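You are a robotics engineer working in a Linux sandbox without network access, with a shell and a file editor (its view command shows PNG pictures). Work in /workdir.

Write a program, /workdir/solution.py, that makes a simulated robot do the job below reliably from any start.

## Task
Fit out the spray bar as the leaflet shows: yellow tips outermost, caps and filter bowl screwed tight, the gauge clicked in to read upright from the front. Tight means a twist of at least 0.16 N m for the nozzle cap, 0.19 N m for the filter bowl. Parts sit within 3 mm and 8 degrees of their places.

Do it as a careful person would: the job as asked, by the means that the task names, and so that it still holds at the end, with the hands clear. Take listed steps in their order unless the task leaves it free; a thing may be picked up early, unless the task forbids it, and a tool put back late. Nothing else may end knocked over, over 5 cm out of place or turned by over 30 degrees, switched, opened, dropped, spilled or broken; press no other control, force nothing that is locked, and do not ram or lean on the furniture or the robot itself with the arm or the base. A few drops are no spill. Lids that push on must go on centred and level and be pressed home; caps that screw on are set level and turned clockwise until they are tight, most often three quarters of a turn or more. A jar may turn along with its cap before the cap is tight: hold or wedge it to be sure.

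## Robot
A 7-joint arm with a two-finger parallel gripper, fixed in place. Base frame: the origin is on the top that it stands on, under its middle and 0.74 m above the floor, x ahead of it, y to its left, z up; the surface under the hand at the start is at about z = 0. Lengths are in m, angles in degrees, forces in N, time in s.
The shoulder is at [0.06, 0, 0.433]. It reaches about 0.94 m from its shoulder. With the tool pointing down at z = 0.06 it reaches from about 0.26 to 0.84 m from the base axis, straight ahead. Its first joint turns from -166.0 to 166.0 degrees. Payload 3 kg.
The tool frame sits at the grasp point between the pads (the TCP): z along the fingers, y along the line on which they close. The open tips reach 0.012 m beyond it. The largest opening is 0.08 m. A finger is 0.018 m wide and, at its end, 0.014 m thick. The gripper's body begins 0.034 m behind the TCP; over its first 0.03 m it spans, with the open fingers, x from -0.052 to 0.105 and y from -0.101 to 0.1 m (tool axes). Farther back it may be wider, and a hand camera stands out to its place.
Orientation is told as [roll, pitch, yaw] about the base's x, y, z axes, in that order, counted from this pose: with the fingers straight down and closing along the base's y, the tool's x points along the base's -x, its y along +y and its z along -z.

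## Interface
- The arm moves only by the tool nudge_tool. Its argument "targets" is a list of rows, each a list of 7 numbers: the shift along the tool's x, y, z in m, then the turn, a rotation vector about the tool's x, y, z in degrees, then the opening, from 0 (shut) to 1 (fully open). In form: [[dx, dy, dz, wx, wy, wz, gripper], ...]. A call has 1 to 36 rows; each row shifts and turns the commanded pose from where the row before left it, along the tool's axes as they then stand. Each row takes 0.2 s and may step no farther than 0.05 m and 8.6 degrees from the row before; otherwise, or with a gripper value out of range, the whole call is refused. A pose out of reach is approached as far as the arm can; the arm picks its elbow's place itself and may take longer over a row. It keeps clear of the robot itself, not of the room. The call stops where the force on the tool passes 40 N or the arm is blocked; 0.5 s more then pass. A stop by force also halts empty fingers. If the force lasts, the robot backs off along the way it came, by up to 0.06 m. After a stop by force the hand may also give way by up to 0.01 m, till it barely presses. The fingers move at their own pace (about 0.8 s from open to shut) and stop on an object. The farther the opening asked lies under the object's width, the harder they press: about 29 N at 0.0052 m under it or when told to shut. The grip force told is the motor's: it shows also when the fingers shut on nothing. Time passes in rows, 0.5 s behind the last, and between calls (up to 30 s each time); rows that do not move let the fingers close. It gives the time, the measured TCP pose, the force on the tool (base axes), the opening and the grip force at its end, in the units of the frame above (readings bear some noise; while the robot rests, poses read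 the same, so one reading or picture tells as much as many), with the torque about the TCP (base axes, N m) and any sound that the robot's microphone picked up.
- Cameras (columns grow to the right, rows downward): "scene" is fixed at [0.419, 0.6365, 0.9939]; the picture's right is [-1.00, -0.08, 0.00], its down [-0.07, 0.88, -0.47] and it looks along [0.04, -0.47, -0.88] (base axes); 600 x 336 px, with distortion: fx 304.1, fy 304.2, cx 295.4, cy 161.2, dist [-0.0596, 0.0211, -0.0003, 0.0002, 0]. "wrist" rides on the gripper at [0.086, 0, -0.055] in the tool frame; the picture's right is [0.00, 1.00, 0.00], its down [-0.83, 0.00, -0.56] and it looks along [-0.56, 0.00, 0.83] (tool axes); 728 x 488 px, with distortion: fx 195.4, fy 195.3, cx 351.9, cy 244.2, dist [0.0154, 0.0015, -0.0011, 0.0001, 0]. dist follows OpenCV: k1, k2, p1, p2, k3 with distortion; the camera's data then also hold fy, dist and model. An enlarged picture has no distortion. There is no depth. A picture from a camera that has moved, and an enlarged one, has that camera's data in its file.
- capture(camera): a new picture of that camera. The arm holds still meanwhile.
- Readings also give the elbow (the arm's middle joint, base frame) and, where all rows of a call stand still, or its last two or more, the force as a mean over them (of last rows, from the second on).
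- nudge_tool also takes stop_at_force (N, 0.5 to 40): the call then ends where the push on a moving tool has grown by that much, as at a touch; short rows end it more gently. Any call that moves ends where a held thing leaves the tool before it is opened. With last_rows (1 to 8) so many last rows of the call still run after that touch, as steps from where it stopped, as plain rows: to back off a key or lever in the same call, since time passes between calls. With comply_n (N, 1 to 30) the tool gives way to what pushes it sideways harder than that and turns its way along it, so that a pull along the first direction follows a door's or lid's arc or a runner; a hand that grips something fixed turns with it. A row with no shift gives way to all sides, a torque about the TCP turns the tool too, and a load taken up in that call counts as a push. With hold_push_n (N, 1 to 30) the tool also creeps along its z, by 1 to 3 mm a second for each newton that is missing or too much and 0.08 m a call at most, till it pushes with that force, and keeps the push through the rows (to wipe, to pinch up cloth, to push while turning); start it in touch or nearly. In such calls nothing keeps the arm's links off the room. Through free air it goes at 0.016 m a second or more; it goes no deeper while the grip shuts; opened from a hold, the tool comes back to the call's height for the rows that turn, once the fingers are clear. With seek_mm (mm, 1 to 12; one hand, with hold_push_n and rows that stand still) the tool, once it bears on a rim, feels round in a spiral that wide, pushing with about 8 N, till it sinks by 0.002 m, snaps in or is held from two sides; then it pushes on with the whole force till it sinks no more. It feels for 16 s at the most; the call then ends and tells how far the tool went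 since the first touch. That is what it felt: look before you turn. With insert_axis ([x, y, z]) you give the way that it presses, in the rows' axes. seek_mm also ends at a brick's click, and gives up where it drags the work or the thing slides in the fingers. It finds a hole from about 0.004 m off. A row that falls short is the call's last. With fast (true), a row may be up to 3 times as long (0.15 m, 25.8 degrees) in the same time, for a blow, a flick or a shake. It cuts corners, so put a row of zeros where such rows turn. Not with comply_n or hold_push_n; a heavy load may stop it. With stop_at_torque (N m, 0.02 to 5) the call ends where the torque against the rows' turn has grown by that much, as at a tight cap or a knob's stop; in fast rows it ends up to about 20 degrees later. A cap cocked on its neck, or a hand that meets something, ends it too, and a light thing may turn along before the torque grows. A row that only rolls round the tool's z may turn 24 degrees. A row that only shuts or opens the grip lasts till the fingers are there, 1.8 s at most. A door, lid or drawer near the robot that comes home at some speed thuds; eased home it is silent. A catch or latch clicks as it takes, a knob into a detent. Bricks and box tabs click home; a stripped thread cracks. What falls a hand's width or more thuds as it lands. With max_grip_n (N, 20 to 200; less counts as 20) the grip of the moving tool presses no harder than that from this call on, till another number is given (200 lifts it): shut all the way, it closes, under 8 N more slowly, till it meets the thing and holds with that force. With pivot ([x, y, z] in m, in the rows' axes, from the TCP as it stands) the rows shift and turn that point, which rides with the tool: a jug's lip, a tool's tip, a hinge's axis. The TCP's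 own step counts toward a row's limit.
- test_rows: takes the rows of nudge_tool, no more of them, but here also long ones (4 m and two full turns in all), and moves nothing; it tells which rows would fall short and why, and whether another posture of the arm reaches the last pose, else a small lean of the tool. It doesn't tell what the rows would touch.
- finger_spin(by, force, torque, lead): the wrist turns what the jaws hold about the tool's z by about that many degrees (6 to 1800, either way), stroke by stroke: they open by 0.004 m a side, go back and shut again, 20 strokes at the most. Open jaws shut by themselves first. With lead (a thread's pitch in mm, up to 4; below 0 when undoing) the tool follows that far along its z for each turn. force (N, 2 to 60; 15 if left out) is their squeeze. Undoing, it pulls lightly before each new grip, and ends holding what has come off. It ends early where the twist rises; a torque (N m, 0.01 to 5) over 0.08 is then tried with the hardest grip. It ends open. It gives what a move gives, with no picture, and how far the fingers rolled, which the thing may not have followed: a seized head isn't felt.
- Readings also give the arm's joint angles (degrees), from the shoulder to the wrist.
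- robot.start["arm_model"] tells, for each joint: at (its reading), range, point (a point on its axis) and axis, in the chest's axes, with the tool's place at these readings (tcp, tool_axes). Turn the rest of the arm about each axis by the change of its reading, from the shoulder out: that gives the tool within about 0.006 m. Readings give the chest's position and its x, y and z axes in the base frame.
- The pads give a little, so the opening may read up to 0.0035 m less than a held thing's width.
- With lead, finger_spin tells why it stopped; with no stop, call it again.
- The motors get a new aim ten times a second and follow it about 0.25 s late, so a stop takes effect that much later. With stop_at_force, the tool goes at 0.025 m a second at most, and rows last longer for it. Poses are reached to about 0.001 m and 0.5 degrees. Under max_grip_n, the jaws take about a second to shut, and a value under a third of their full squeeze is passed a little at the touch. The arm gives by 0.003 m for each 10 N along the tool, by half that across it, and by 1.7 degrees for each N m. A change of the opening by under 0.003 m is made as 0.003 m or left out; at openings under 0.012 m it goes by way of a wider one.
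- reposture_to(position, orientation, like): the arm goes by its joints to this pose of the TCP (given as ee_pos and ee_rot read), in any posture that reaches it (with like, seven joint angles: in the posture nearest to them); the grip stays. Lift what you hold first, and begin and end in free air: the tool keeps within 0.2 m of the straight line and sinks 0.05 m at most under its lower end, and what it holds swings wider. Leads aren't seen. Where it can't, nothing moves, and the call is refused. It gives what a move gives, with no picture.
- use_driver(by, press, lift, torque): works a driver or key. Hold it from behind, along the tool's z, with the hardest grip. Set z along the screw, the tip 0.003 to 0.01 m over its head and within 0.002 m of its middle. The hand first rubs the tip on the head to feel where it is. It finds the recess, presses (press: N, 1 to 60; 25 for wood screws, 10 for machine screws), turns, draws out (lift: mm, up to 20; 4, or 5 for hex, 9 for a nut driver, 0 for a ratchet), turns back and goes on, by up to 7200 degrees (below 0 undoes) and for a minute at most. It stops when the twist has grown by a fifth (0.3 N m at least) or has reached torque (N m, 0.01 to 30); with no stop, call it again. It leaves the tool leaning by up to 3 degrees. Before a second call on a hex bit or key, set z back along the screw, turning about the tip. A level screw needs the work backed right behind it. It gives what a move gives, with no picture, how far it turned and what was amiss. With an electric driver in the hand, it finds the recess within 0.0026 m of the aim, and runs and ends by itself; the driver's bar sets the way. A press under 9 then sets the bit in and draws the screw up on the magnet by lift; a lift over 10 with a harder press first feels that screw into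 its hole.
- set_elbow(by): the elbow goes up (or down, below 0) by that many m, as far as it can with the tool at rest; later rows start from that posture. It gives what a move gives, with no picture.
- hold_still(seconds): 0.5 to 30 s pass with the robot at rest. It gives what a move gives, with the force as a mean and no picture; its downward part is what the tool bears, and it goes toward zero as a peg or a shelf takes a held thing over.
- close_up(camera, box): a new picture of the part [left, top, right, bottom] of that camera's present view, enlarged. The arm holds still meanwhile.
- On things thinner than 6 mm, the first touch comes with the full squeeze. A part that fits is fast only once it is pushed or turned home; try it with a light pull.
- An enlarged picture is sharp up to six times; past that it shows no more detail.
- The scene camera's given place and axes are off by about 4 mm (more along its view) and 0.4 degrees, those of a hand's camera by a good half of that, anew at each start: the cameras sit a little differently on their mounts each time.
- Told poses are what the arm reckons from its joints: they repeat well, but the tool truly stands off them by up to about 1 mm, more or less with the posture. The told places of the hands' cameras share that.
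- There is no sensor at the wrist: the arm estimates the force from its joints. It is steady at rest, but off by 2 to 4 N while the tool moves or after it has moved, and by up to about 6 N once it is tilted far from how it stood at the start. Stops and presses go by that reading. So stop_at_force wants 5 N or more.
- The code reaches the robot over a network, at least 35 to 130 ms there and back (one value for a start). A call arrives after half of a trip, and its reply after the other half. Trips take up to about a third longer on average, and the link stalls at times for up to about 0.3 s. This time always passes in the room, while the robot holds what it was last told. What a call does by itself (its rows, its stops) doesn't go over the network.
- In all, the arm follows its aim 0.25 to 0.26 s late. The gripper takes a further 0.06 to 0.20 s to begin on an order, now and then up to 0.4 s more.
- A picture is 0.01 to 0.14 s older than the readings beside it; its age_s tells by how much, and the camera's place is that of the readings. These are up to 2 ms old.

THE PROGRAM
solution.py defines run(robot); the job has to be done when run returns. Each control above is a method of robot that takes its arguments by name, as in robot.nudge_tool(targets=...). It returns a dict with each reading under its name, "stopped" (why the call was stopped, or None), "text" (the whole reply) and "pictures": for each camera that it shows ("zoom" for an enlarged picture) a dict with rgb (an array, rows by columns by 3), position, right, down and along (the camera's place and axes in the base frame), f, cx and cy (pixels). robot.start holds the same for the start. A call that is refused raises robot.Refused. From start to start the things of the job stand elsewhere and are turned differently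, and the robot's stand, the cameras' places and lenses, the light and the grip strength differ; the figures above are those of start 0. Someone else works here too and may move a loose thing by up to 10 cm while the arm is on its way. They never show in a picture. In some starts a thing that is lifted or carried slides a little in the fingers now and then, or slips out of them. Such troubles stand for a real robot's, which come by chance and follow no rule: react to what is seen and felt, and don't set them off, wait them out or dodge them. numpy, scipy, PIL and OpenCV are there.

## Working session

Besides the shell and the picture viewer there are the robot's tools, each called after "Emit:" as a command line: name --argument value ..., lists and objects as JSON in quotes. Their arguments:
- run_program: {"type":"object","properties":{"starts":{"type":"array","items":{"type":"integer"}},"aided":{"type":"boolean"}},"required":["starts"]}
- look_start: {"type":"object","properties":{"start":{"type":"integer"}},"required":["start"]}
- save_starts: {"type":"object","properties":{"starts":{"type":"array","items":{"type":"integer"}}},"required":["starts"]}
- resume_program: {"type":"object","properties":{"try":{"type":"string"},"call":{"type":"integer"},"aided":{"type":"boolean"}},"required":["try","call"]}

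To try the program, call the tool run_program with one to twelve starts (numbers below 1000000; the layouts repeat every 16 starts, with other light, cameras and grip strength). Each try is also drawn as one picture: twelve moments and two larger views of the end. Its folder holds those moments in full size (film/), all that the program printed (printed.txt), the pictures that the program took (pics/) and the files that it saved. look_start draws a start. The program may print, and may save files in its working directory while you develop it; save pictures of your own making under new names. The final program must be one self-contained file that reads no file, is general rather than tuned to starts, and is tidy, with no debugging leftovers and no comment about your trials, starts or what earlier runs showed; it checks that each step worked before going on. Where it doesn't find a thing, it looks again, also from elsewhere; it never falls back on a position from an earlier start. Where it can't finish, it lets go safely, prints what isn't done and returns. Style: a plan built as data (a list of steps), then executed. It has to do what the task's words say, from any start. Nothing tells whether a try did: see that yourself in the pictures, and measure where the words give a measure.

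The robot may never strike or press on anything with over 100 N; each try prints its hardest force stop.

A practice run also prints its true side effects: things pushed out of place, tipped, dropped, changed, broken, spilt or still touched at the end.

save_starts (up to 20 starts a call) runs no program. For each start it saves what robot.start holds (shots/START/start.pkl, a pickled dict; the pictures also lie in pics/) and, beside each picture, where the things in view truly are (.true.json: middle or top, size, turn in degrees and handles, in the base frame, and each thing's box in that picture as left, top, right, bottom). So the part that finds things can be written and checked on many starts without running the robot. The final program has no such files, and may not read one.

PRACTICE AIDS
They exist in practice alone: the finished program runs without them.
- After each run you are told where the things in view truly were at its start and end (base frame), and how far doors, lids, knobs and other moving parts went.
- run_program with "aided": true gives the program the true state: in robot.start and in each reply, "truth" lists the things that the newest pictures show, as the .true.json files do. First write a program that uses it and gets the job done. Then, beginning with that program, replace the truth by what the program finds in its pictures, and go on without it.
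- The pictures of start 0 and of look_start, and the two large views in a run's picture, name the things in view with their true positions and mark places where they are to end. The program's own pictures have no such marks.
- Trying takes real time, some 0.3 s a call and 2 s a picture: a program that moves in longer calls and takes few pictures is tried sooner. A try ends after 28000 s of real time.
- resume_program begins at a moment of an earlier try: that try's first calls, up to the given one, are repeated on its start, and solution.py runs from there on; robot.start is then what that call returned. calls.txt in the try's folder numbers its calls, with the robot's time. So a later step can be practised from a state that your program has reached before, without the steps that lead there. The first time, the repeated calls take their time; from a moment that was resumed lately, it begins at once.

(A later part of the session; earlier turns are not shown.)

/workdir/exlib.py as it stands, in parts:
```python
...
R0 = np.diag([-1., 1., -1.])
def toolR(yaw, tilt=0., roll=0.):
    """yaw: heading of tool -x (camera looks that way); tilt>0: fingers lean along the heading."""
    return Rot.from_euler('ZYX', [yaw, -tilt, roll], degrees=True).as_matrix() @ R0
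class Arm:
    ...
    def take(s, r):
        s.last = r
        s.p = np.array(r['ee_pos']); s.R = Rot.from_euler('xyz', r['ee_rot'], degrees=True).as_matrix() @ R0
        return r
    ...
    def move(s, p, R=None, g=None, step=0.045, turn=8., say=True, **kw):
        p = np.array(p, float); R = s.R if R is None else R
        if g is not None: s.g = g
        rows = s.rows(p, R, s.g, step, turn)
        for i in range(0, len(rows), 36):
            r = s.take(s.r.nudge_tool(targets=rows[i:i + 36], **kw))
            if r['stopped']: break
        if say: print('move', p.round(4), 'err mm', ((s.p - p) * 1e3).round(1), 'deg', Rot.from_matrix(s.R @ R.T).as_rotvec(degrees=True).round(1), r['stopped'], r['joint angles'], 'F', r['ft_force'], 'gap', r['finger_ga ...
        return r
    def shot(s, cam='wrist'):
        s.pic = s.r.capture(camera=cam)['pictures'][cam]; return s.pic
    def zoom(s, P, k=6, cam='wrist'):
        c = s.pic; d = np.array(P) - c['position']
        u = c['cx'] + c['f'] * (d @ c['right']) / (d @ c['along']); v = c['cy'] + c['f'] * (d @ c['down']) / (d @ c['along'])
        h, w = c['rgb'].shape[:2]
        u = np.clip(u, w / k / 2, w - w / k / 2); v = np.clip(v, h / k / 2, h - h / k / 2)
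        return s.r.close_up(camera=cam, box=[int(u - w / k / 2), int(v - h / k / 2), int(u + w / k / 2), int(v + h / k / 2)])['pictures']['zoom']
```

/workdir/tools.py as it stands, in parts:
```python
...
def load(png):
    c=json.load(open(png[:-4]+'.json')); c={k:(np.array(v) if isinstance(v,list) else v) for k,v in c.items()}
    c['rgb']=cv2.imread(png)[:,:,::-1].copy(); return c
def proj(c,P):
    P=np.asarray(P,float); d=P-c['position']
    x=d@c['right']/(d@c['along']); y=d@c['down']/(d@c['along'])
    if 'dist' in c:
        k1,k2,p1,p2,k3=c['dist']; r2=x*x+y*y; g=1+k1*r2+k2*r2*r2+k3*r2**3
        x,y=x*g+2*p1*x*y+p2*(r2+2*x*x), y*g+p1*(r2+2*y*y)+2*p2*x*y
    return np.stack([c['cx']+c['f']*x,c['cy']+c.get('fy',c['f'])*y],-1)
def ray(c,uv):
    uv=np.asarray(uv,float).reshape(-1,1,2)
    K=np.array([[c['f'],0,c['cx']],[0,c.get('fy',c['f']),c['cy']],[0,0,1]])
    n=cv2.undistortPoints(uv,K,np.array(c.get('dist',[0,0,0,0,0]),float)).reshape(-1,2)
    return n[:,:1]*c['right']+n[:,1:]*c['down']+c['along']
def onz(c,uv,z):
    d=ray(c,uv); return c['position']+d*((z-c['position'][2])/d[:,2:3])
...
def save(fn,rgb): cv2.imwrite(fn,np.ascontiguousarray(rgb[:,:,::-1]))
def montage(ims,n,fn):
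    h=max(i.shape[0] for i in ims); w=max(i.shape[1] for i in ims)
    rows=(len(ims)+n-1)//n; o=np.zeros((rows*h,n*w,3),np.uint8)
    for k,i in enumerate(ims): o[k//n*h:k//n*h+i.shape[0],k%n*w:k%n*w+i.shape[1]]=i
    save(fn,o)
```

View /workdir/v/a.png

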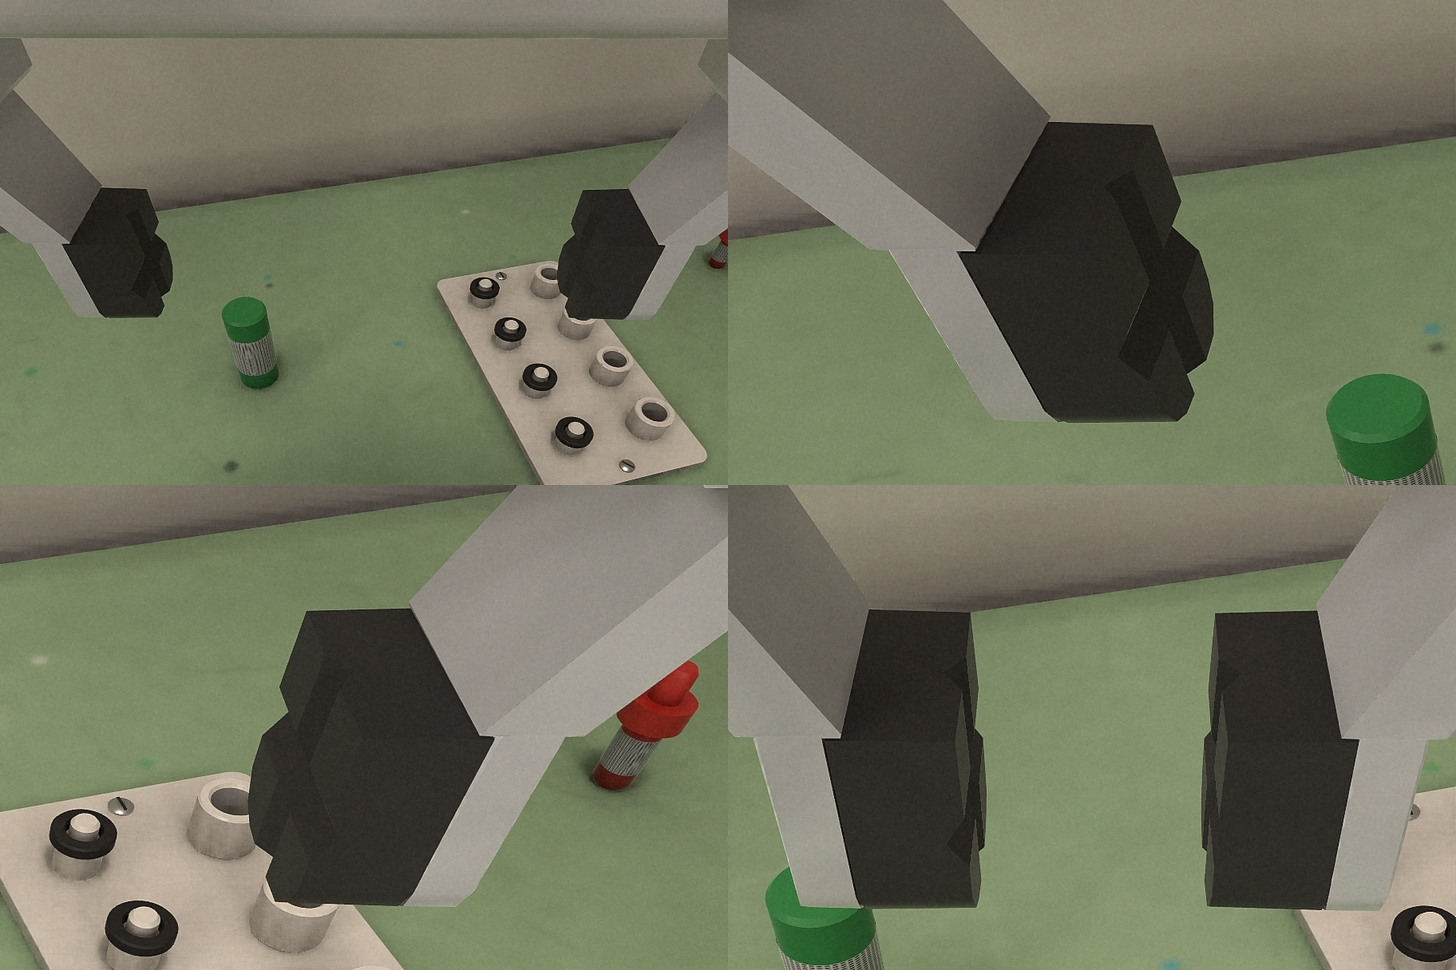

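View /workdir/v/b.png

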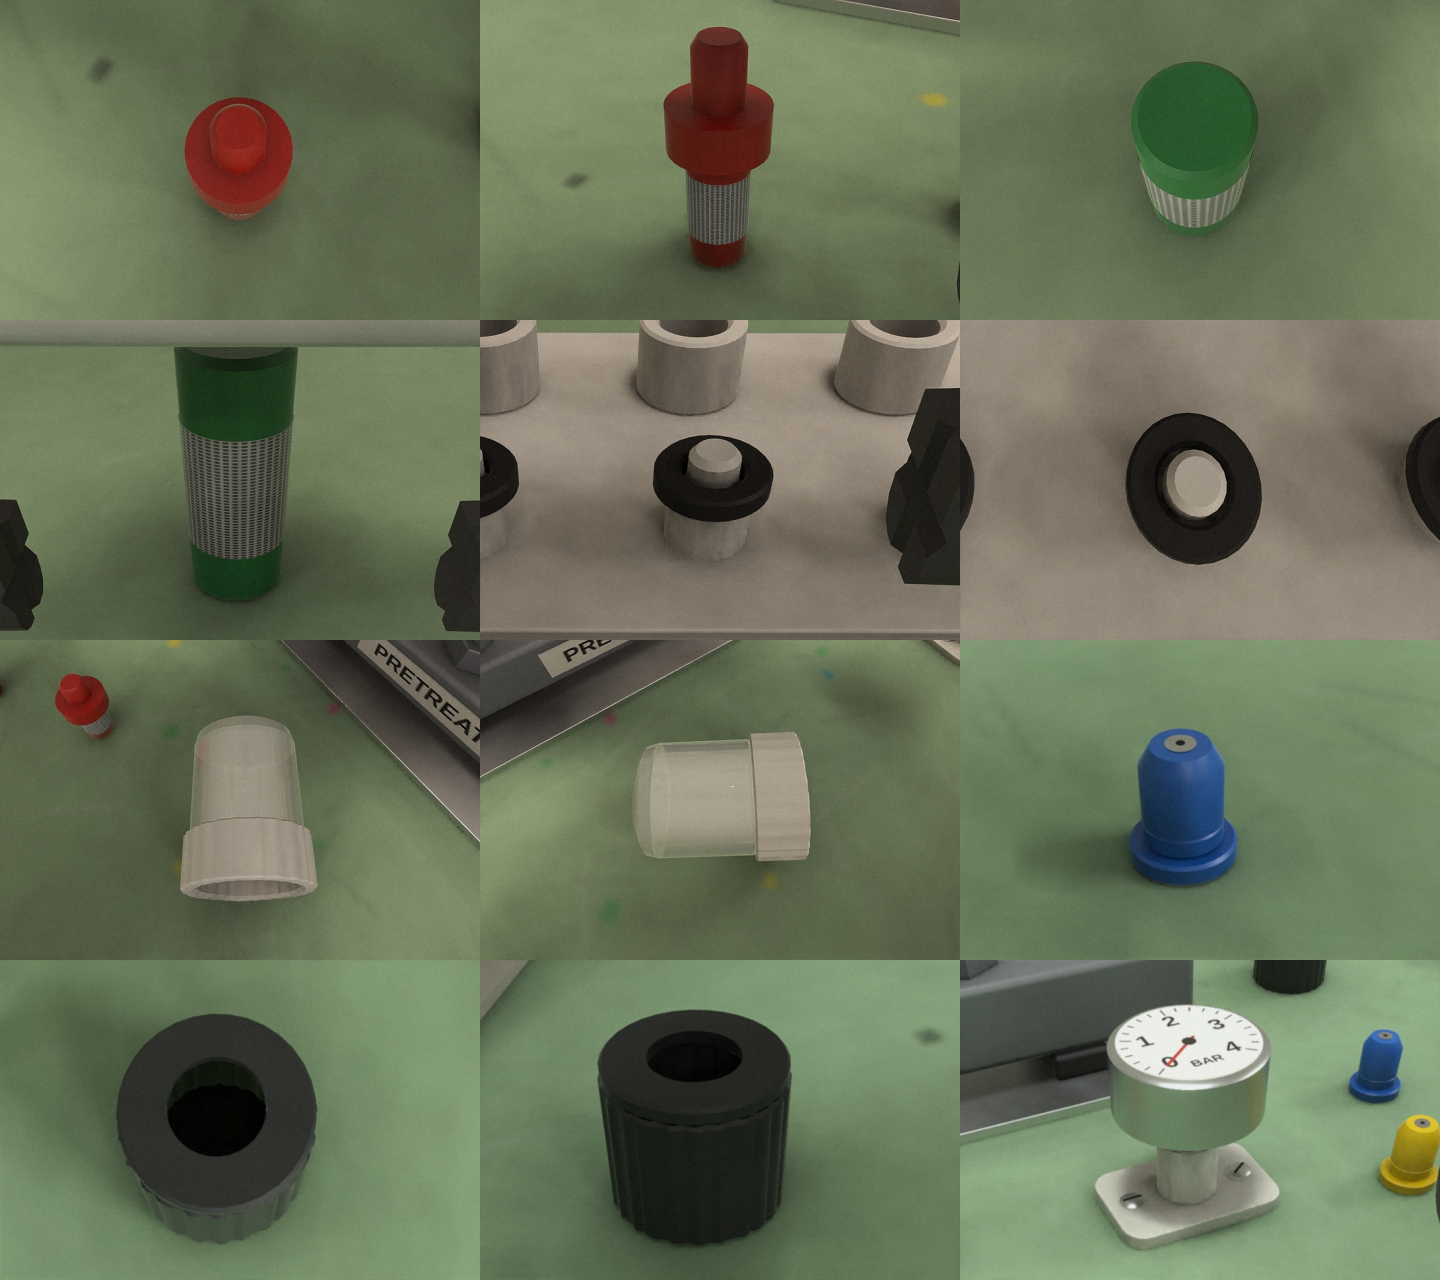

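```bash
cd /workdir && python3 -c "
from tools import *
from exlib import *
np.set_printoptions(suppress=True,linewidth=150,precision=2)
L=pickle.load(open('runs/006_start1/log.pkl','rb'))
for l in L: print(l['name'],l['ee_pos'],l['ee_rot'],l['q'])
mv=pickle.load(open('runs/006_start1/mv.pkl','rb'))
R=toolR(-20); c=np.array(mv[0][1]); out=[]
for i in range(1,len(mv)):
    d,p,r,q=mv[i]; c=c+R@d
    step=np.array(p)-mv[i-1][1]
    print(i,(R@d*1e3),'step err',(step-R@d)*1e3,'cum err',(p-c)*1e3,r) if i%2 or i>45 else None
"
```

```text
fingers [0.4, -0.1, 0.2998] [0.0, 0.1, -0.1] [-17.9, -20.9, 1.6, 162.7, 1.0, 38.3, -17.0]
tip [-0.0735, -0.4261, 0.0992] [-0.1, 0.0, -99.9] [-87.3, 29.4, -13.5, 141.8, 34.6, 11.4, -33.3]
tip [-0.0585, -0.3337, 0.0391] [-0.1, 0.2, -99.9] [-112.1, 37.4, 11.1, 150.4, 44.1, -9.9, -47.0]
cap [0.194, -0.5102, 0.1002] [0.0, 0.3, -70.2] [-58.3, 35.4, -13.8, 127.3, 24.0, 19.9, -22.2]
cap [0.1607, -0.4225, 0.0444] [0.0, 0.1, -70.1] [-68.1, 37.9, -2.4, 139.9, 31.2, 2.8, -31.0]
gauge [0.3004, -0.0496, 0.1204] [-0.1, 0.1, -114.9] [-127.1, -21.4, 140.4, 165.8, 100.5, 13.8, 29.4]
1 [-0.22 -0.36 -0.28] step err [-0.48 -0.34  0.28] cum err [-0.48 -0.34  0.28] [-0.1, 0.2, -20.3]
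3 [ 0.35 -0.36 -0.01] step err [ 0.55 -0.34 -0.09] cum err [-0.45 -0.3  -0.21] [-0.1, 0.3, -20.3]
5 [ 0.26 -0.39  0.16] step err [-0.16  0.39 -0.16] cum err [-1.06  0.31 -0.27] [-0.1, 0.2, -20.3]
7 [-0.48 -0.05 -0.11] step err [0.58 0.05 0.11] cum err [-0.56 -0.14 -0.16] [-0.1, 0.2, -20.3]
9 [ 0.34 -0.35 -0.1 ] step err [-0.34  0.35  0.1 ] cum err [-0.55 -0.   -0.06] [-0.1, 0.2, -20.3]
11 [-0.32  0.28 -0.26] step err [ 0.32 -0.28  0.26] cum err [-0.56 -0.02  0.2 ] [-0.1, 0.2, -20.3]
13 [-0.74 -0.27 -0.61] step err [ 0.14 -0.93 -0.39] cum err [-0.57 -0.83 -0.28] [-0.1, 0.2, -20.4]
15 [ 0.32  0.51 -0.8 ] step err [-0.42 -0.61  0.7 ] cum err [-0.55 -0.61  0.61] [-0.1, 0.2, -20.3]
17 [ 0.82 -0.3  -0.48] step err [-1.02  0.3  -0.62] cum err [-1.22  0.26 -0.21] [-0.1, 0.2, -20.3]
19 [-0.69 -0.57  0.43] step err [ 0.69  0.67 -0.43] cum err [ 0.08  0.29 -0.64] [-0.1, 0.2, -20.3]
21 [0.89 0.22 0.4 ] step err [-0.19 -0.52 -0.5 ] cum err [-0.62 -0.23 -0.24] [-0.1, 0.2, -20.3]
23 [ 0.9  -0.31 -0.3 ] step err [-0.2  -0.89  0.1 ] cum err [-0.73 -0.39 -0.05] [-0.1, 0.2, -20.3]
25 [ 1.16 -1.23 -1.07] step err [-0.56 -0.47 -0.13] cum err [-1.23 -0.36 -0.08] [-0.1, 0.2, -20.3]
27 [ 0.71 -0.87  1.66] step err [-0.01  0.77  0.34] cum err [-0.57  0.41  0.37] [-0.1, 0.2, -20.3]
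29 [-1.31 -0.24 -1.5 ] step err [-0.39 -0.26 -0.9 ] cum err [-0.56 -0.37 -0.64] [-0.1, 0.2, -20.4]
31 [ 1.2  -0.03 -1.6 ] step err [-0.3   0.13 -0.2 ] cum err [-0.47 -0.07 -0.34] [-0.1, 0.2, -20.4]
33 [ 1.67 -0.01 -1.11] step err [-0.87 -0.49 -0.09] cum err [-0.98 -0.43 -0.23] [-0.1, 0.2, -20.3]
35 [ 1.21 -1.39 -0.78] step err [-0.21  0.39 -0.42] cum err [-0.49  0.52 -0.65] [-0.1, 0.3, -20.3]
37 [-2.66 -0.7  -4.18] step err [-0.04  0.8  -0.02] cum err [-0.55  0.41 -0.67] [-0.1, 0.2, -20.3]
39 [-1.22  3.23 -3.61] step err [ 0.62 -0.43  0.21] cum err [ 0.   -0.41  0.04] [-0.1, 0.2, -20.3]
41 [ 3.98 -1.89  2.37] step err [-0.58 -0.31 -0.37] cum err [-0.62 -0.22 -0.52] [-0.1, 0.3, -20.4]
43 [ 2.05 -4.47 -0.9 ] step err [ 0.15 -0.43  0.1 ] cum err [-0.3  -0.51 -0.12] [-0.2, 0.3, -20.3]
45 [-1.19  4.   -2.75] step err [0.09 0.4  0.05] cum err [-0.73  0.21 -0.17] [-0.2, 0.2, -20.3]
46 [4.96 0.65 0.  ] step err [-0.26  0.05 -0.1 ] cum err [-0.98  0.26 -0.27] [-0.2, 0.3, -20.3]
47 [-1.99  3.62 -2.81] step err [ 0.19 -0.52  0.51] cum err [-0.79 -0.26  0.24] [-0.1, 0.2, -20.3]
48 [-17.6   -9.49   0.  ] step err [0.2  0.49 0.3 ] cum err [-0.59  0.23  0.54] [0.0, 0.1, -20.3]
49 [ -2.55 -11.73 -15.99] step err [ 0.15 -0.27 -0.41] cum err [-0.43 -0.04  0.13] [0.0, 0.1, -20.3]
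50 [19.95 -1.35  0.  ] step err [-0.65  0.15 -0.4 ] cum err [-1.09  0.11 -0.27] [-0.1, 0.2, -20.3]
51 [ 6.06 -2.36 18.91] step err [-0.06  0.16  0.19] cum err [-1.15  0.28 -0.08] [-0.1, 0.1, -20.2]
52 [-20.    0.2   0. ] step err [ 0.1  0.3 -0.1] cum err [-1.05  0.58 -0.18] [0.0, 0.0, -20.3]
53 [19.66 -2.74  2.41] step err [-0.06 -0.56  0.39] cum err [-1.11  0.02  0.21] [-0.1, 0.2, -20.3]
54 [ 14.38 -13.9    0.  ] step err [ 0.52  0.1  -0.4 ] cum err [-0.6   0.11 -0.19] [0.0, 0.2, -20.3]
55 [ 1.03  0.86 19.96] step err [ 0.07 -0.06  0.34] cum err [-0.52  0.05  0.15] [-0.1, 0.1, -20.3]
56 [-13.09  15.12   0.  ] step err [0.09 0.08 0.  ] cum err [-0.43  0.13  0.15] [0.0, 0.0, -20.3]
57 [ 5.43 17.73 -7.49] step err [ 0.17  0.07 -0.31] cum err [-0.26  0.2  -0.15] [-0.1, 0.1, -20.3]
58 [-19.89   2.11   0.  ] step err [-0.41 -0.11  0.2 ] cum err [-0.67  0.09  0.05] [0.0, 0.0, -20.3]
59 [-14.77 -13.3    2.18] step err [-0.33  0.3  -0.48] cum err [-1.    0.39 -0.43] [0.0, 0.0, -20.2]
```

View /workdir/runs/006_start1/film.png

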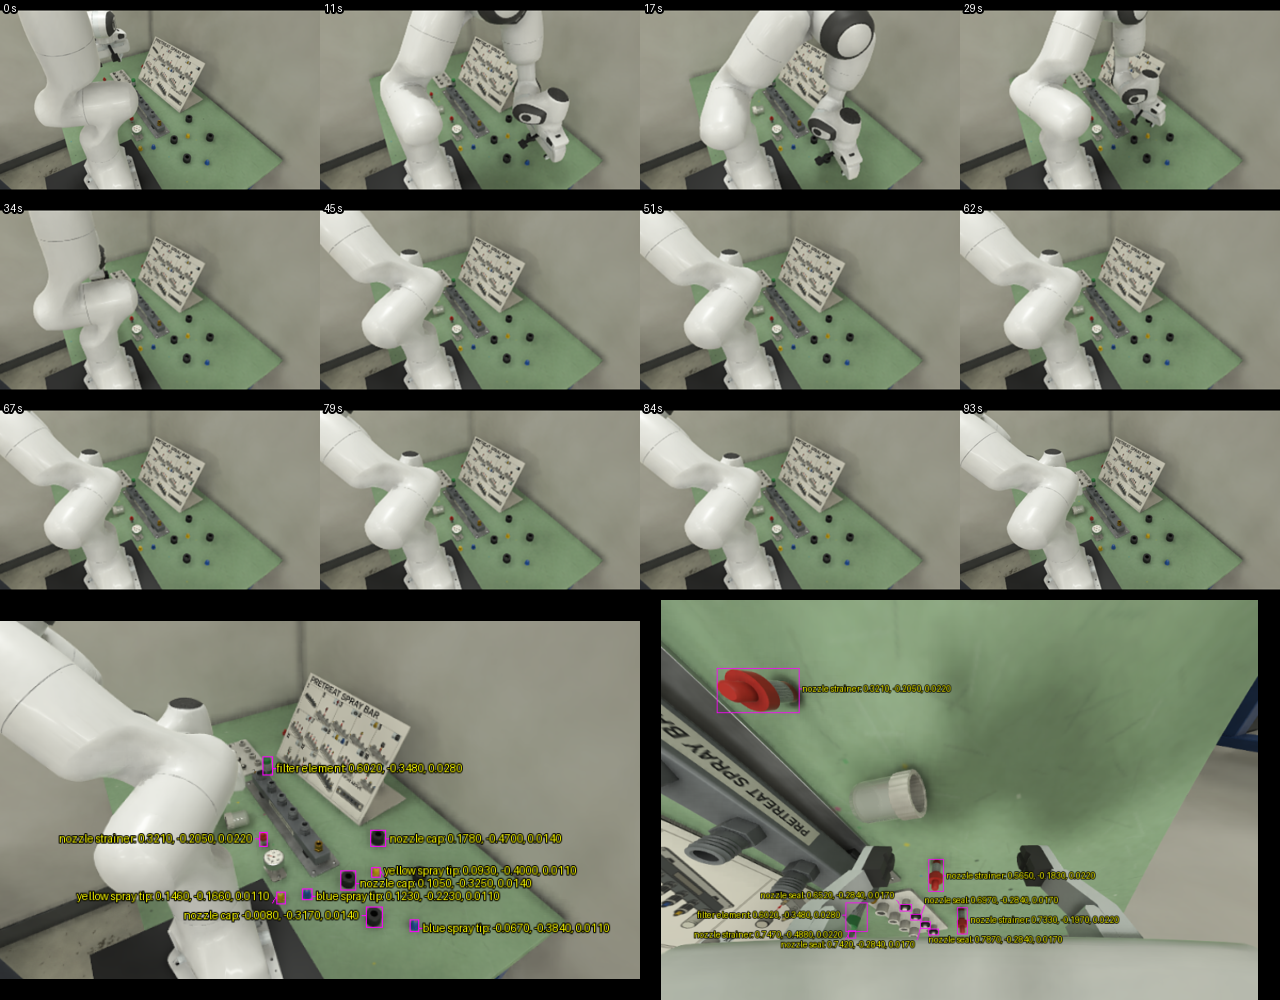

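```bash
cd /workdir
python3 -c "
from tools import *
L=pickle.load(open('runs/006_start0/log.pkl','rb'))
sel=[l['rgb'][::-1,::-1] for l in L]
montage([cv2.resize(sel[i],None,fx=.5,fy=.5,interpolation=cv2.INTER_AREA) for i in range(12,25)][:12],3,'v/b.png')
"
```

```text
(no output)
```

View /workdir/v/b.png

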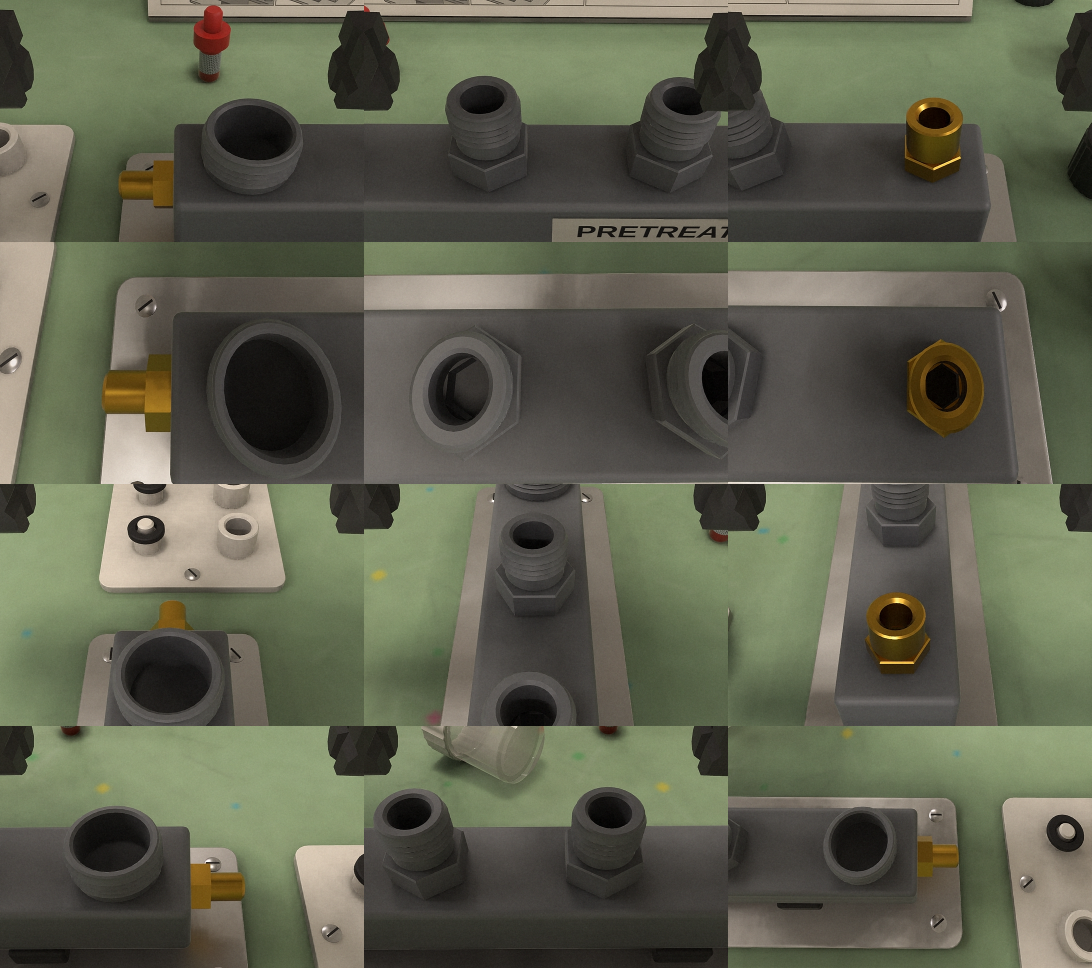

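```bash
cd /workdir && cat > meas.py <<'EOF'
from tools import *
from exlib import *
from scipy.optimize import least_squares
from scipy.ndimage import map_coordinates
np.set_printoptions(suppress=True,linewidth=150,precision=2)
def prep(c,s=1.0):
    if 'img' not in c: c['img']=cv2.GaussianBlur(np.log(c['rgb'].astype(np.float32)+8),(0,0),s)
    return c['img']
def edges(c,P,T,reach,w=None):
    img=prep(c); uv=proj(c,P); t=proj(c,P+T*1e-5)-uv; t/=np.linalg.norm(t,axis=1)[:,None]; n=np.stack([t[:,1],-t[:,0]],1)
    s=np.arange(-reach-1,reach+1.01,.5); q=(uv[:,None]+s[None,:,None]*n[:,None]).astype(np.float32)
    pr=cv2.remap(img,q[...,0],q[...,1],cv2.INTER_CUBIC,borderMode=cv2.BORDER_REPLICATE)
    d=pr[:,2:]-pr[:,:-2]; g=np.linalg.norm(d,axis=2) if w is None else d@np.array(w,float); s=s[1:-1]
    k=np.clip(g.argmax(1),1,len(s)-2); i=np.arange(len(k)); a,b,e=g[i,k-1],g[i,k],g[i,k+1]
    off=s[k]+.5*np.clip(.5*(a-e)/np.minimum(a-2*b+e,-1e-9),-1,1)
    return uv+n*off[:,None],n,b
def circ(c0,r,n=90,a0=0,a1=360):
    a=np.radians(np.linspace(a0,a1,n,endpoint=False)); 
    return np.asarray(c0)+r*np.stack([np.cos(a),np.sin(a),0*a],1),np.stack([-np.sin(a),np.cos(a),0*a],1)
def moved(c,x):
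    """camera corrected by x (shift mm, turn deg, tool axes)"""
    R=Rot.from_euler('xyz',c['ee_rot'],degrees=True).as_matrix()@R0; Q=Rot.from_rotvec(R@x[3:6],degrees=True).as_matrix()
    prep(c); d=dict(c); d['position']=c['position']+R@x[:3]*1e-3
    for k in ('right','down','along'): d[k]=Q@c[k]
    return d
EOF
cat > m1.py <<'EOF'
from meas import *
L=pickle.load(open('runs/006_start0/log.pkl','rb'))
px={12:(250,135),13:(484,99),14:(935,118),15:(275,390),16:(461,392),17:(943,388),18:(168,674),19:(533,533),20:(896,615),21:(116,845),22:(609,806),23:(861,844)}
uv={}
for i,(x,y) in px.items():
    k=i-12; x-=k%3*364; y-=k//3*242; uv[i]=np.array([727-2*x,L[i]['rgb'].shape[0]-1-2*y])
pts={}
for name in ('neck','port','coupler'):
    A=np.zeros((3,3)); b=np.zeros(3)
    for i in uv:
        if L[i]['name']==name:
            d=ray(L[i],uv[i])[0]; d/=np.linalg.norm(d); M=np.eye(3)-np.outer(d,d); A+=M; b+=M@L[i]['position']
    pts[name]=np.linalg.solve(A,b); print(name,pts[name]*1e3)
rad={'neck':.0155,'port':.008,'coupler':.0055}; names=list(rad)
obs={}
for i in uv:
    c=L[i]; nm=c['name']; z=pts[nm][2]; x=np.r_[onz(c,uv[i],z)[0,:2],rad[nm]]
    for reach in (14,8,4,3):
        P,T=circ([*x[:2],z],x[2]); e,n,b=edges(c,P,T,reach,[-1,-1,-1])
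        f=lambda y:((proj(c,circ([*y[:2],z],y[2])[0])-e)*n).sum(1)
        s=least_squares(f,x,x_scale=1e-3,loss='cauchy',f_scale=reach/5); x=s.x
    obs[i]=(e,n,np.abs(s.fun)<1); print(i,nm,x*1e3,np.median(np.abs(s.fun)),b.mean())
def res(y):
    r=[]
    for i,(e,n,ok) in obs.items():
        k=names.index(L[i]['name']); p=y[6+4*k:10+4*k]*1e-3
        r.append(((proj(moved(L[i],y),circ(p[:3],p[3])[0])-e)*n).sum(1)[ok])
    return r
y=np.r_[np.zeros(6),np.concatenate([np.r_[pts[n],rad[n]] for n in names])*1e3]
s=least_squares(lambda y:np.concatenate(res(y)+[y[:3]/2*5,y[3:6]/.2*5]),y); print(s.x[:6]); print(s.x[6:].reshape(3,4)); print([round(float(np.sqrt((r**2).mean())),2) for r in res(s.x)])
np.save('cal0.npy',s.x)
ims=[]
for i in (12,13,14,15,16,17):
    im=L[i]['rgb'].copy(); k=names.index(L[i]['name']); p=s.x[6+4*k:10+4*k]*1e-3
    for q in proj(moved(L[i],s.x),circ(p[:3],p[3])[0]): cv2.circle(im,tuple(np.round(q).astype(int)),1,(255,0,0),-1)
    for q in obs[i][0]: cv2.circle(im,tuple(np.round(q).astype(int)),1,(0,255,0),-1)
    x0,y0=np.clip(uv[i]-170,0,[380,140]); ims.append(im[y0:y0+340,x0:x0+340][::-1,::-1])
montage(ims,3,'v/a.png')
EOF
python3 m1.py
```

```text
neck [521.79  97.7   55.78]
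port [467.73  45.45  73.74]
coupler [ 283.27 -139.96   64.41]
12 neck [524.7   95.68  15.8 ] 1.6649919240234654 0.4689712233013577
13 port [468.3   45.6    7.09] 0.12151314262967645 1.1960190057754516
14 coupler [ 283.68 -140.28    5.36] 0.12383077048180471 2.0110066572825116
15 neck [520.75  98.04  13.94] 0.14998314652188105 0.8155460940466986
16 port [468.28  46.05   7.57] 1.1355557883505658 0.5864325788285997
17 coupler [ 283.39 -140.53    5.34] 0.11814809553897734 1.3467965841293335
18 neck [521.22  98.59  14.03] 0.11154200605668424 0.7174523777431911
19 port [467.05  44.23   7.05] 0.06256760074456935 1.1829782671398588
20 coupler [ 282.57 -140.49    5.52] 0.41111088950718133 1.723781238661872
21 neck [521.13  97.4   15.84] 1.3000683126687838 0.3805267598893907
22 port [469.5   43.89   7.05] 0.08095985949155757 1.3081740114423963
23 neck [521.33  97.15  13.77] 0.08302668911966624 0.9512643602159289
[-1.17 -0.11  0.03  0.01  0.16  0.27]
[[ 521.63   97.75   57.89   13.93]
 [ 468.8    44.78   73.25    7.24]
 [ 283.78 -141.01   64.56    5.36]]
[8.23, 1.98, 0.86, 2.05, 3.59, 1.27, 2.09, 1.84, 2.61, 8.43, 2.1, 1.38]
```

View /workdir/v/a.png

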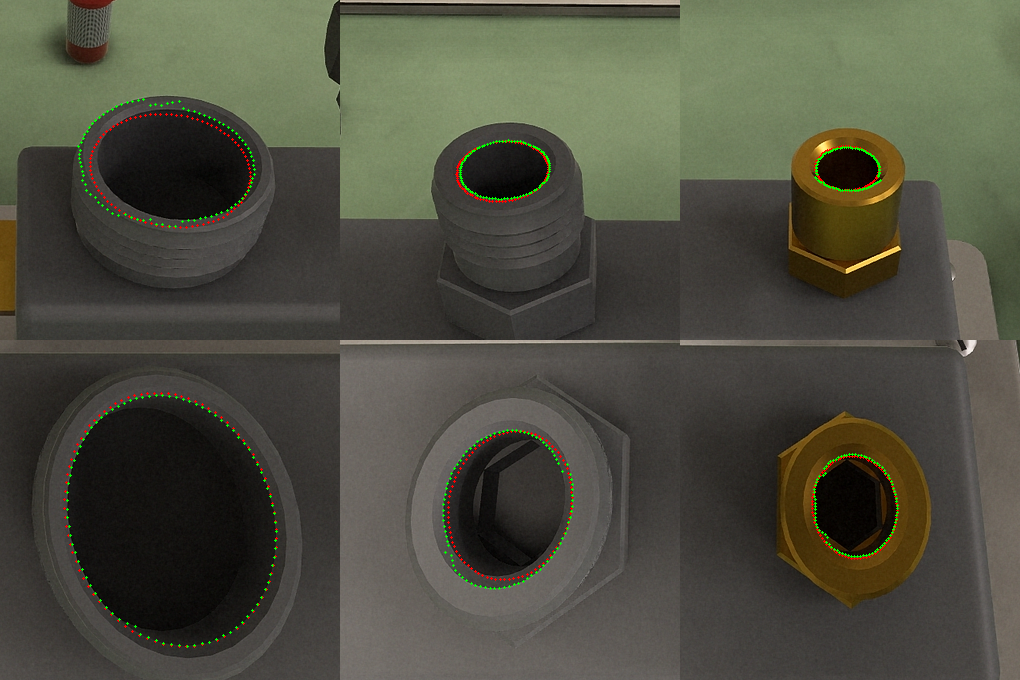

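```bash
cd /workdir && sed -i "s/rad={'neck':.0155,'port':.008,'coupler':.0055}/rad={'neck':.014,'port':.007,'coupler':.00535}/; s/for reach in (14,8,4,3):/for reach in (8,5,4,3,3):/" m1.py && python3 m1.py && cat >> m1.py <<'EOF'
for i in obs:
    k=names.index(L[i]['name']); p=s.x[6+4*k:10+4*k]*1e-3; e,n,ok=obs[i]; c=moved(L[i],s.x)
    f=least_squares(lambda y:((proj(c,circ([*(p[:2]+y[:2]*1e-3),p[2]],p[3]+y[2]*1e-3)[0])-e)*n).sum(1)[ok],np.zeros(3)); print(i,L[i]['name'],f.x,L[i]['ee_rot'])
EOF
python3 m1.py | tail -12
```

```text
neck [521.79  97.7   55.78]
port [467.73  45.45  73.74]
coupler [ 283.27 -139.96   64.41]
12 neck [523.12  94.62  14.11] 0.11286564861886073 0.9764780362447103
13 port [468.3   45.6    7.09] 0.1171641267983124 1.1984358575608995
14 coupler [ 283.68 -140.28    5.35] 0.11319078042208729 2.00784244272444
15 neck [520.75  98.04  13.94] 0.1536013519745228 0.8167909834120008
16 port [468.32  46.14   7.59] 0.9672210874674032 0.5813733021418254
17 coupler [ 283.39 -140.53    5.35] 0.12201899828602945 1.3594130410088434
18 neck [521.22  98.59  14.03] 0.10997625126364871 0.7178952561484443
19 port [467.05  44.23   7.05] 0.06723572624263216 1.1864018546210395
20 coupler [ 282.56 -140.49    5.51] 0.4345670931127346 1.7278767771191068
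21 neck [520.12  99.67  15.48] 1.087820057442189 0.47740000089009604
22 port [469.5   43.89   7.05] 0.08130887762530707 1.3041063653098213
23 neck [521.33  97.15  13.77] 0.08347305783669118 0.951418047481113
[-0.99 -0.37 -0.01 -0.06  0.07  0.01]
[[ 521.59   97.68   58.86   13.72]
 [ 468.64   44.96   73.4     7.26]
 [ 283.78 -141.01   64.71    5.35]]
[2.9, 1.96, 0.95, 1.05, 3.63, 1.75, 3.1, 2.1, 3.33, 8.91, 1.57, 0.89]
12 neck [ 0.14 -0.86 -0.08] [-0.1, -0.1, -45.1]
13 port [ 0.36 -0.38 -0.16] [-0.3, 0.1, -45.0]
14 coupler [ 0.02  0.26 -0.03] [0.1, 0.2, -44.8]
15 neck [ 0.01  0.04 -0.12] [0.2, 0.0, -44.9]
16 port [0.18 0.46 0.35] [-0.1, 0.2, -45.4]
17 coupler [ 0.06 -0.27 -0.02] [0.1, 0.0, -44.7]
18 neck [-0.72 -0.   -0.1 ] [-0.1, 0.2, 44.8]
19 port [-0.58 -0.11 -0.2 ] [0.1, -0.2, 44.9]
20 coupler [-0.6   0.72  0.14] [0.1, -0.2, 45.0]
21 neck [0.47 1.38 1.32] [0.2, 0.1, 135.0]
22 port [ 0.31 -0.06 -0.21] [0.2, 0.0, 135.0]
23 neck [ 0.16 -0.13 -0.17] [-0.3, -0.1, 135.4]
```

```bash
cd /workdir && cat > m2.py <<'EOF'
from meas import *
L=pickle.load(open('runs/006_start0/log.pkl','rb'))+pickle.load(open('runs/006_start1/log.pkl','rb'))
cal=np.array([-1.1,-.3,0,0,.1,.1])
def side(c,xy,z0,z1,w,k=10):
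    d=np.r_[xy,0]-c['position']; d[2]=0; d/=np.linalg.norm(d); e=np.array([d[1],-d[0],0])
    S,Z=np.meshgrid(np.arange(-w,w,1/k),np.arange(z1,z0,-1/k))
    P=np.r_[xy,0]+S[...,None]*1e-3*e+Z[...,None]*1e-3*np.array([0,0,1.])
    uv=proj(c,P).astype(np.float32); im=cv2.remap(c['rgb'],uv[...,0],uv[...,1],cv2.INTER_CUBIC)
    im=(255*(im/255.)**.6).astype(np.uint8); o=im.copy()
    for z in range(-10,100,5):
        cv2.line(o,(0,int((z1-z)*k)),(9999,int((z1-z)*k)),(255,255,0),1); cv2.putText(im,str(z),(0,int((z1-z)*k)),0,.4,(0,0,255)); cv2.putText(o,str(z),(0,int((z1-z)*k)),0,.4,(0,0,255))
    for s in range(-30,31,5): cv2.line(o,(int((w+s)*k),0),(int((w+s)*k),9999),(255,255,0) if s else (255,0,255),1)
    return cv2.addWeighted(im,.6,o,.4,0)
def top(c,uv,z):  # uv in the 0.66 montage cell, turned by 180
    return onz(c,[727-uv[0]/.66,c['rgb'].shape[0]-1-uv[1]/.66],z)[0,:2]
ims=[]
c=moved(L[5],cal); xy=top(moved(L[4],cal),(238,127),.043); print(xy); ims.append(side(c,xy,-5,50,15))
c=moved(L[7],cal); xy=top(moved(L[6],cal),(235,117),.056); print(xy); ims.append(side(c,xy,-5,50,17))
c=moved(L[8],cal); xy=top(moved(L[10],cal),(236,168),.019); print(xy); ims.append(side(c,xy,0,30,15))
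c=L[29]; xy=top(c,(220,102),.022); print(xy); ims.append(side(c,xy,-8,30,14))
c=L[31]; xy=top(c,(214,100),.028); print(xy); ims.append(side(c,xy,-10,40,20))
c=moved(L[13],cal); ims.append(side(c,np.array([.4686,.0448]),35,90,20))
c=moved(L[12],cal); ims.append(side(c,np.array([.5216,.0977]),30,80,21))
c=moved(L[14],cal); ims.append(side(c,np.array([.2838,-.141]),30,80,16))
c=L[32]; xy=top(c,(229,81),.055); print(xy); ims.append(side(c,xy,-5,70,30,7))
def row(ims): return np.hstack([np.pad(i,((0,550-i.shape[0]),(0,0),(0,0))) for i in ims])
a,b=row(ims[:5]),row(ims[5:]); w=max(a.shape[1],b.shape[1])
save('v/a.png',np.vstack([np.pad(i,((0,0),(0,w-i.shape[1]),(0,0))) for i in (a,b)]))
EOF
python3 m2.py
```

```text
[0.39 0.23]
[0.55 0.39]
[0.62 0.22]
[-0.06 -0.38]
[ 0.18 -0.46]
[ 0.23 -0.19]
```

View /workdir/v/a.png

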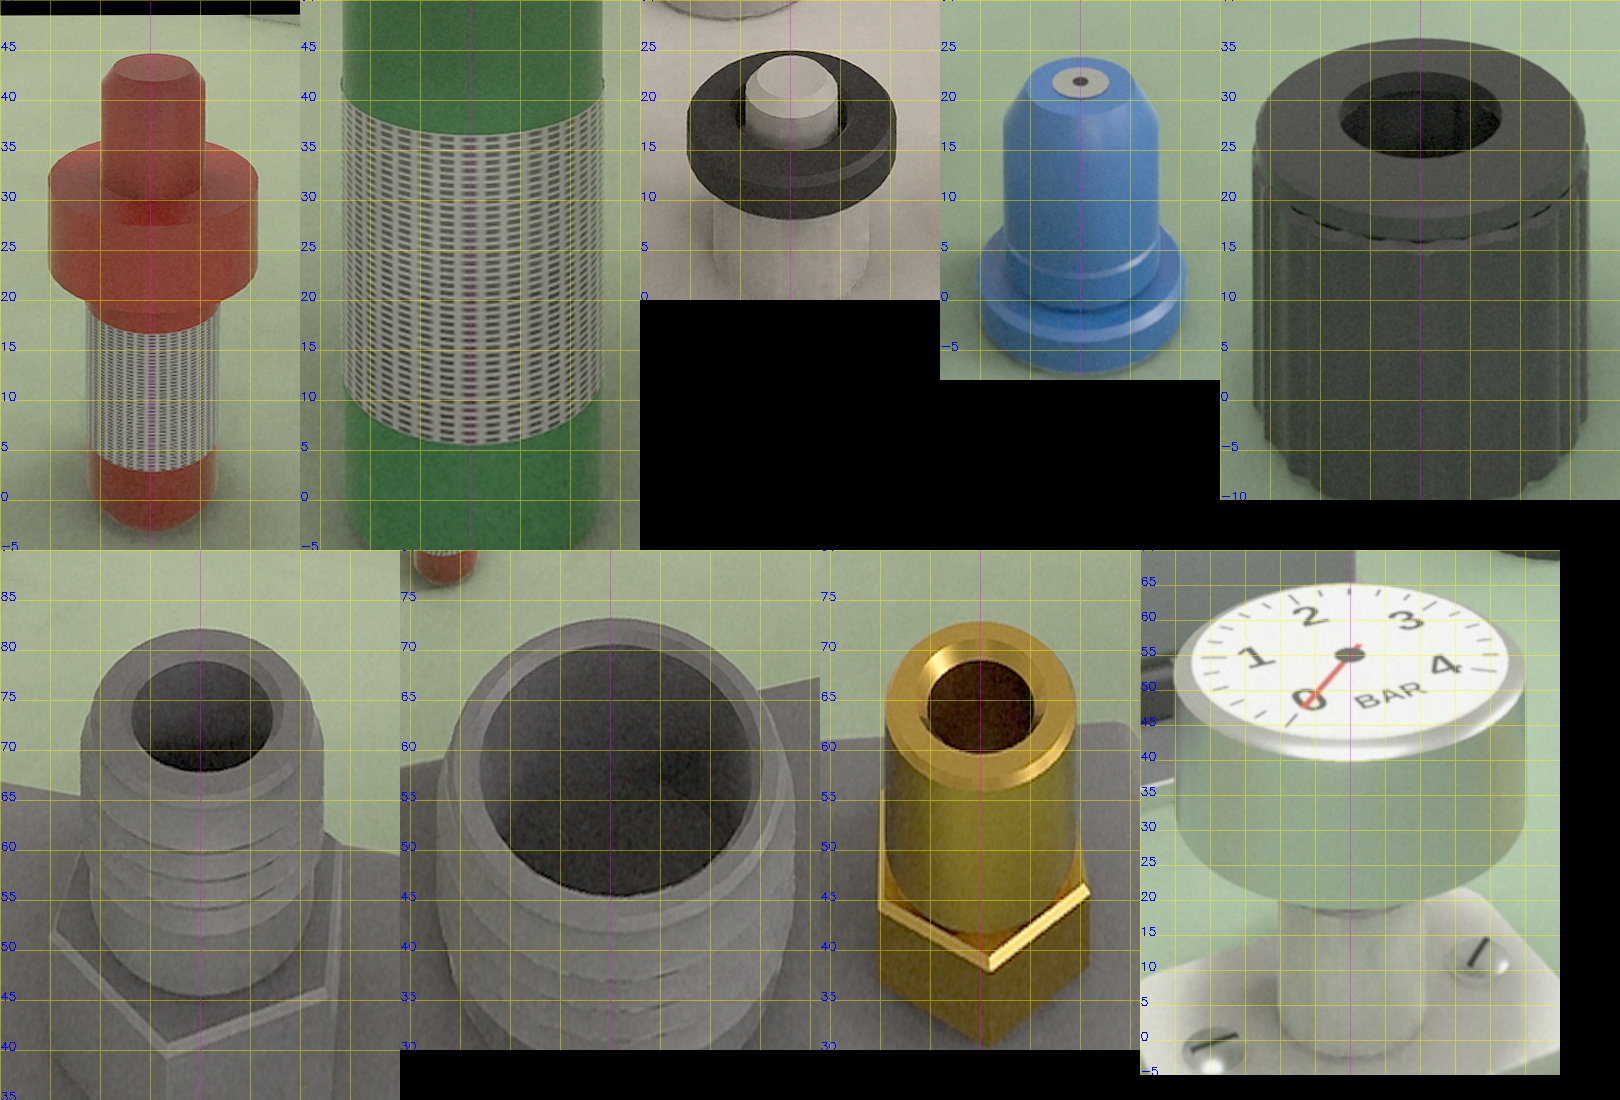

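```bash
cd /workdir
cat > ex4.py <<'EOF'
import pickle, time
def run(robot):
    a = Arm(robot); a.shot(); log = []
    c0 = a.pic; Rc = a.R.T @ np.array([c0['right'], c0['down'], c0['along']]).T; tc = a.R.T @ (c0['position'] - a.p)
    def zoom(P, k, name):
        a.take(robot.hold_still(seconds=0.5))
        C = a.R @ Rc
        a.pic = dict(c0, position=a.p + a.R @ tc, right=C[:, 0], down=C[:, 1], along=C[:, 2])
        p = a.zoom(P, k); r = a.take(robot.hold_still(seconds=0.5))
        log.append(dict(p, name=name, ee_pos=r['ee_pos'], ee_rot=r['ee_rot'], q=r['joint angles'], gap=r['finger_gap'], P=np.array(P)))
    P = np.array([0.4686, 0.0449, 0.0733])
    a.move([0.42, 0.15, 0.3], toolR(90), say=False)
    zoom(a.p, 2.6, 'fingers')
    a.move([0.4686, 0.0449, 0.3], toolR(0), say=False)
    for z in (0.17, 0.10):
        a.move([*P[:2], z], say=False); q = list(a.last['joint angles']); yaw0 = a.last['ee_rot'][2]
        for q7 in (-180, -120, -60, 0, 60, 110) if z > 0.15 else (110, 60, 0, -60, -120, -180):
            like = q[:6] + [q7]
            r = a.take(robot.reposture_to(position=[*P[:2], z], orientation=[0, 0, (yaw0 - (q7 - q[6]) + 180) % 360 - 180], like=like))
            print(np.round(like, 1), r['joint angles'], r['ee_pos'], r['ee_rot'], r['time'], r['stopped'])
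            zoom(P, 6, 'port')
    print(r['text'])
    a.move([0.42, 0.15, 0.2], toolR(90), say=False)
    zoom(a.p, 2.6, 'fingers')
    for g in (0.5, 0.2):
        a.move(a.p, g=g, say=False); zoom(a.p, 4, 'fingers')
    pickle.dump(log, open('log.pkl', 'wb'))
EOF
cat exlib.py ex4.py > solution.py
```

```text
(no output)
```

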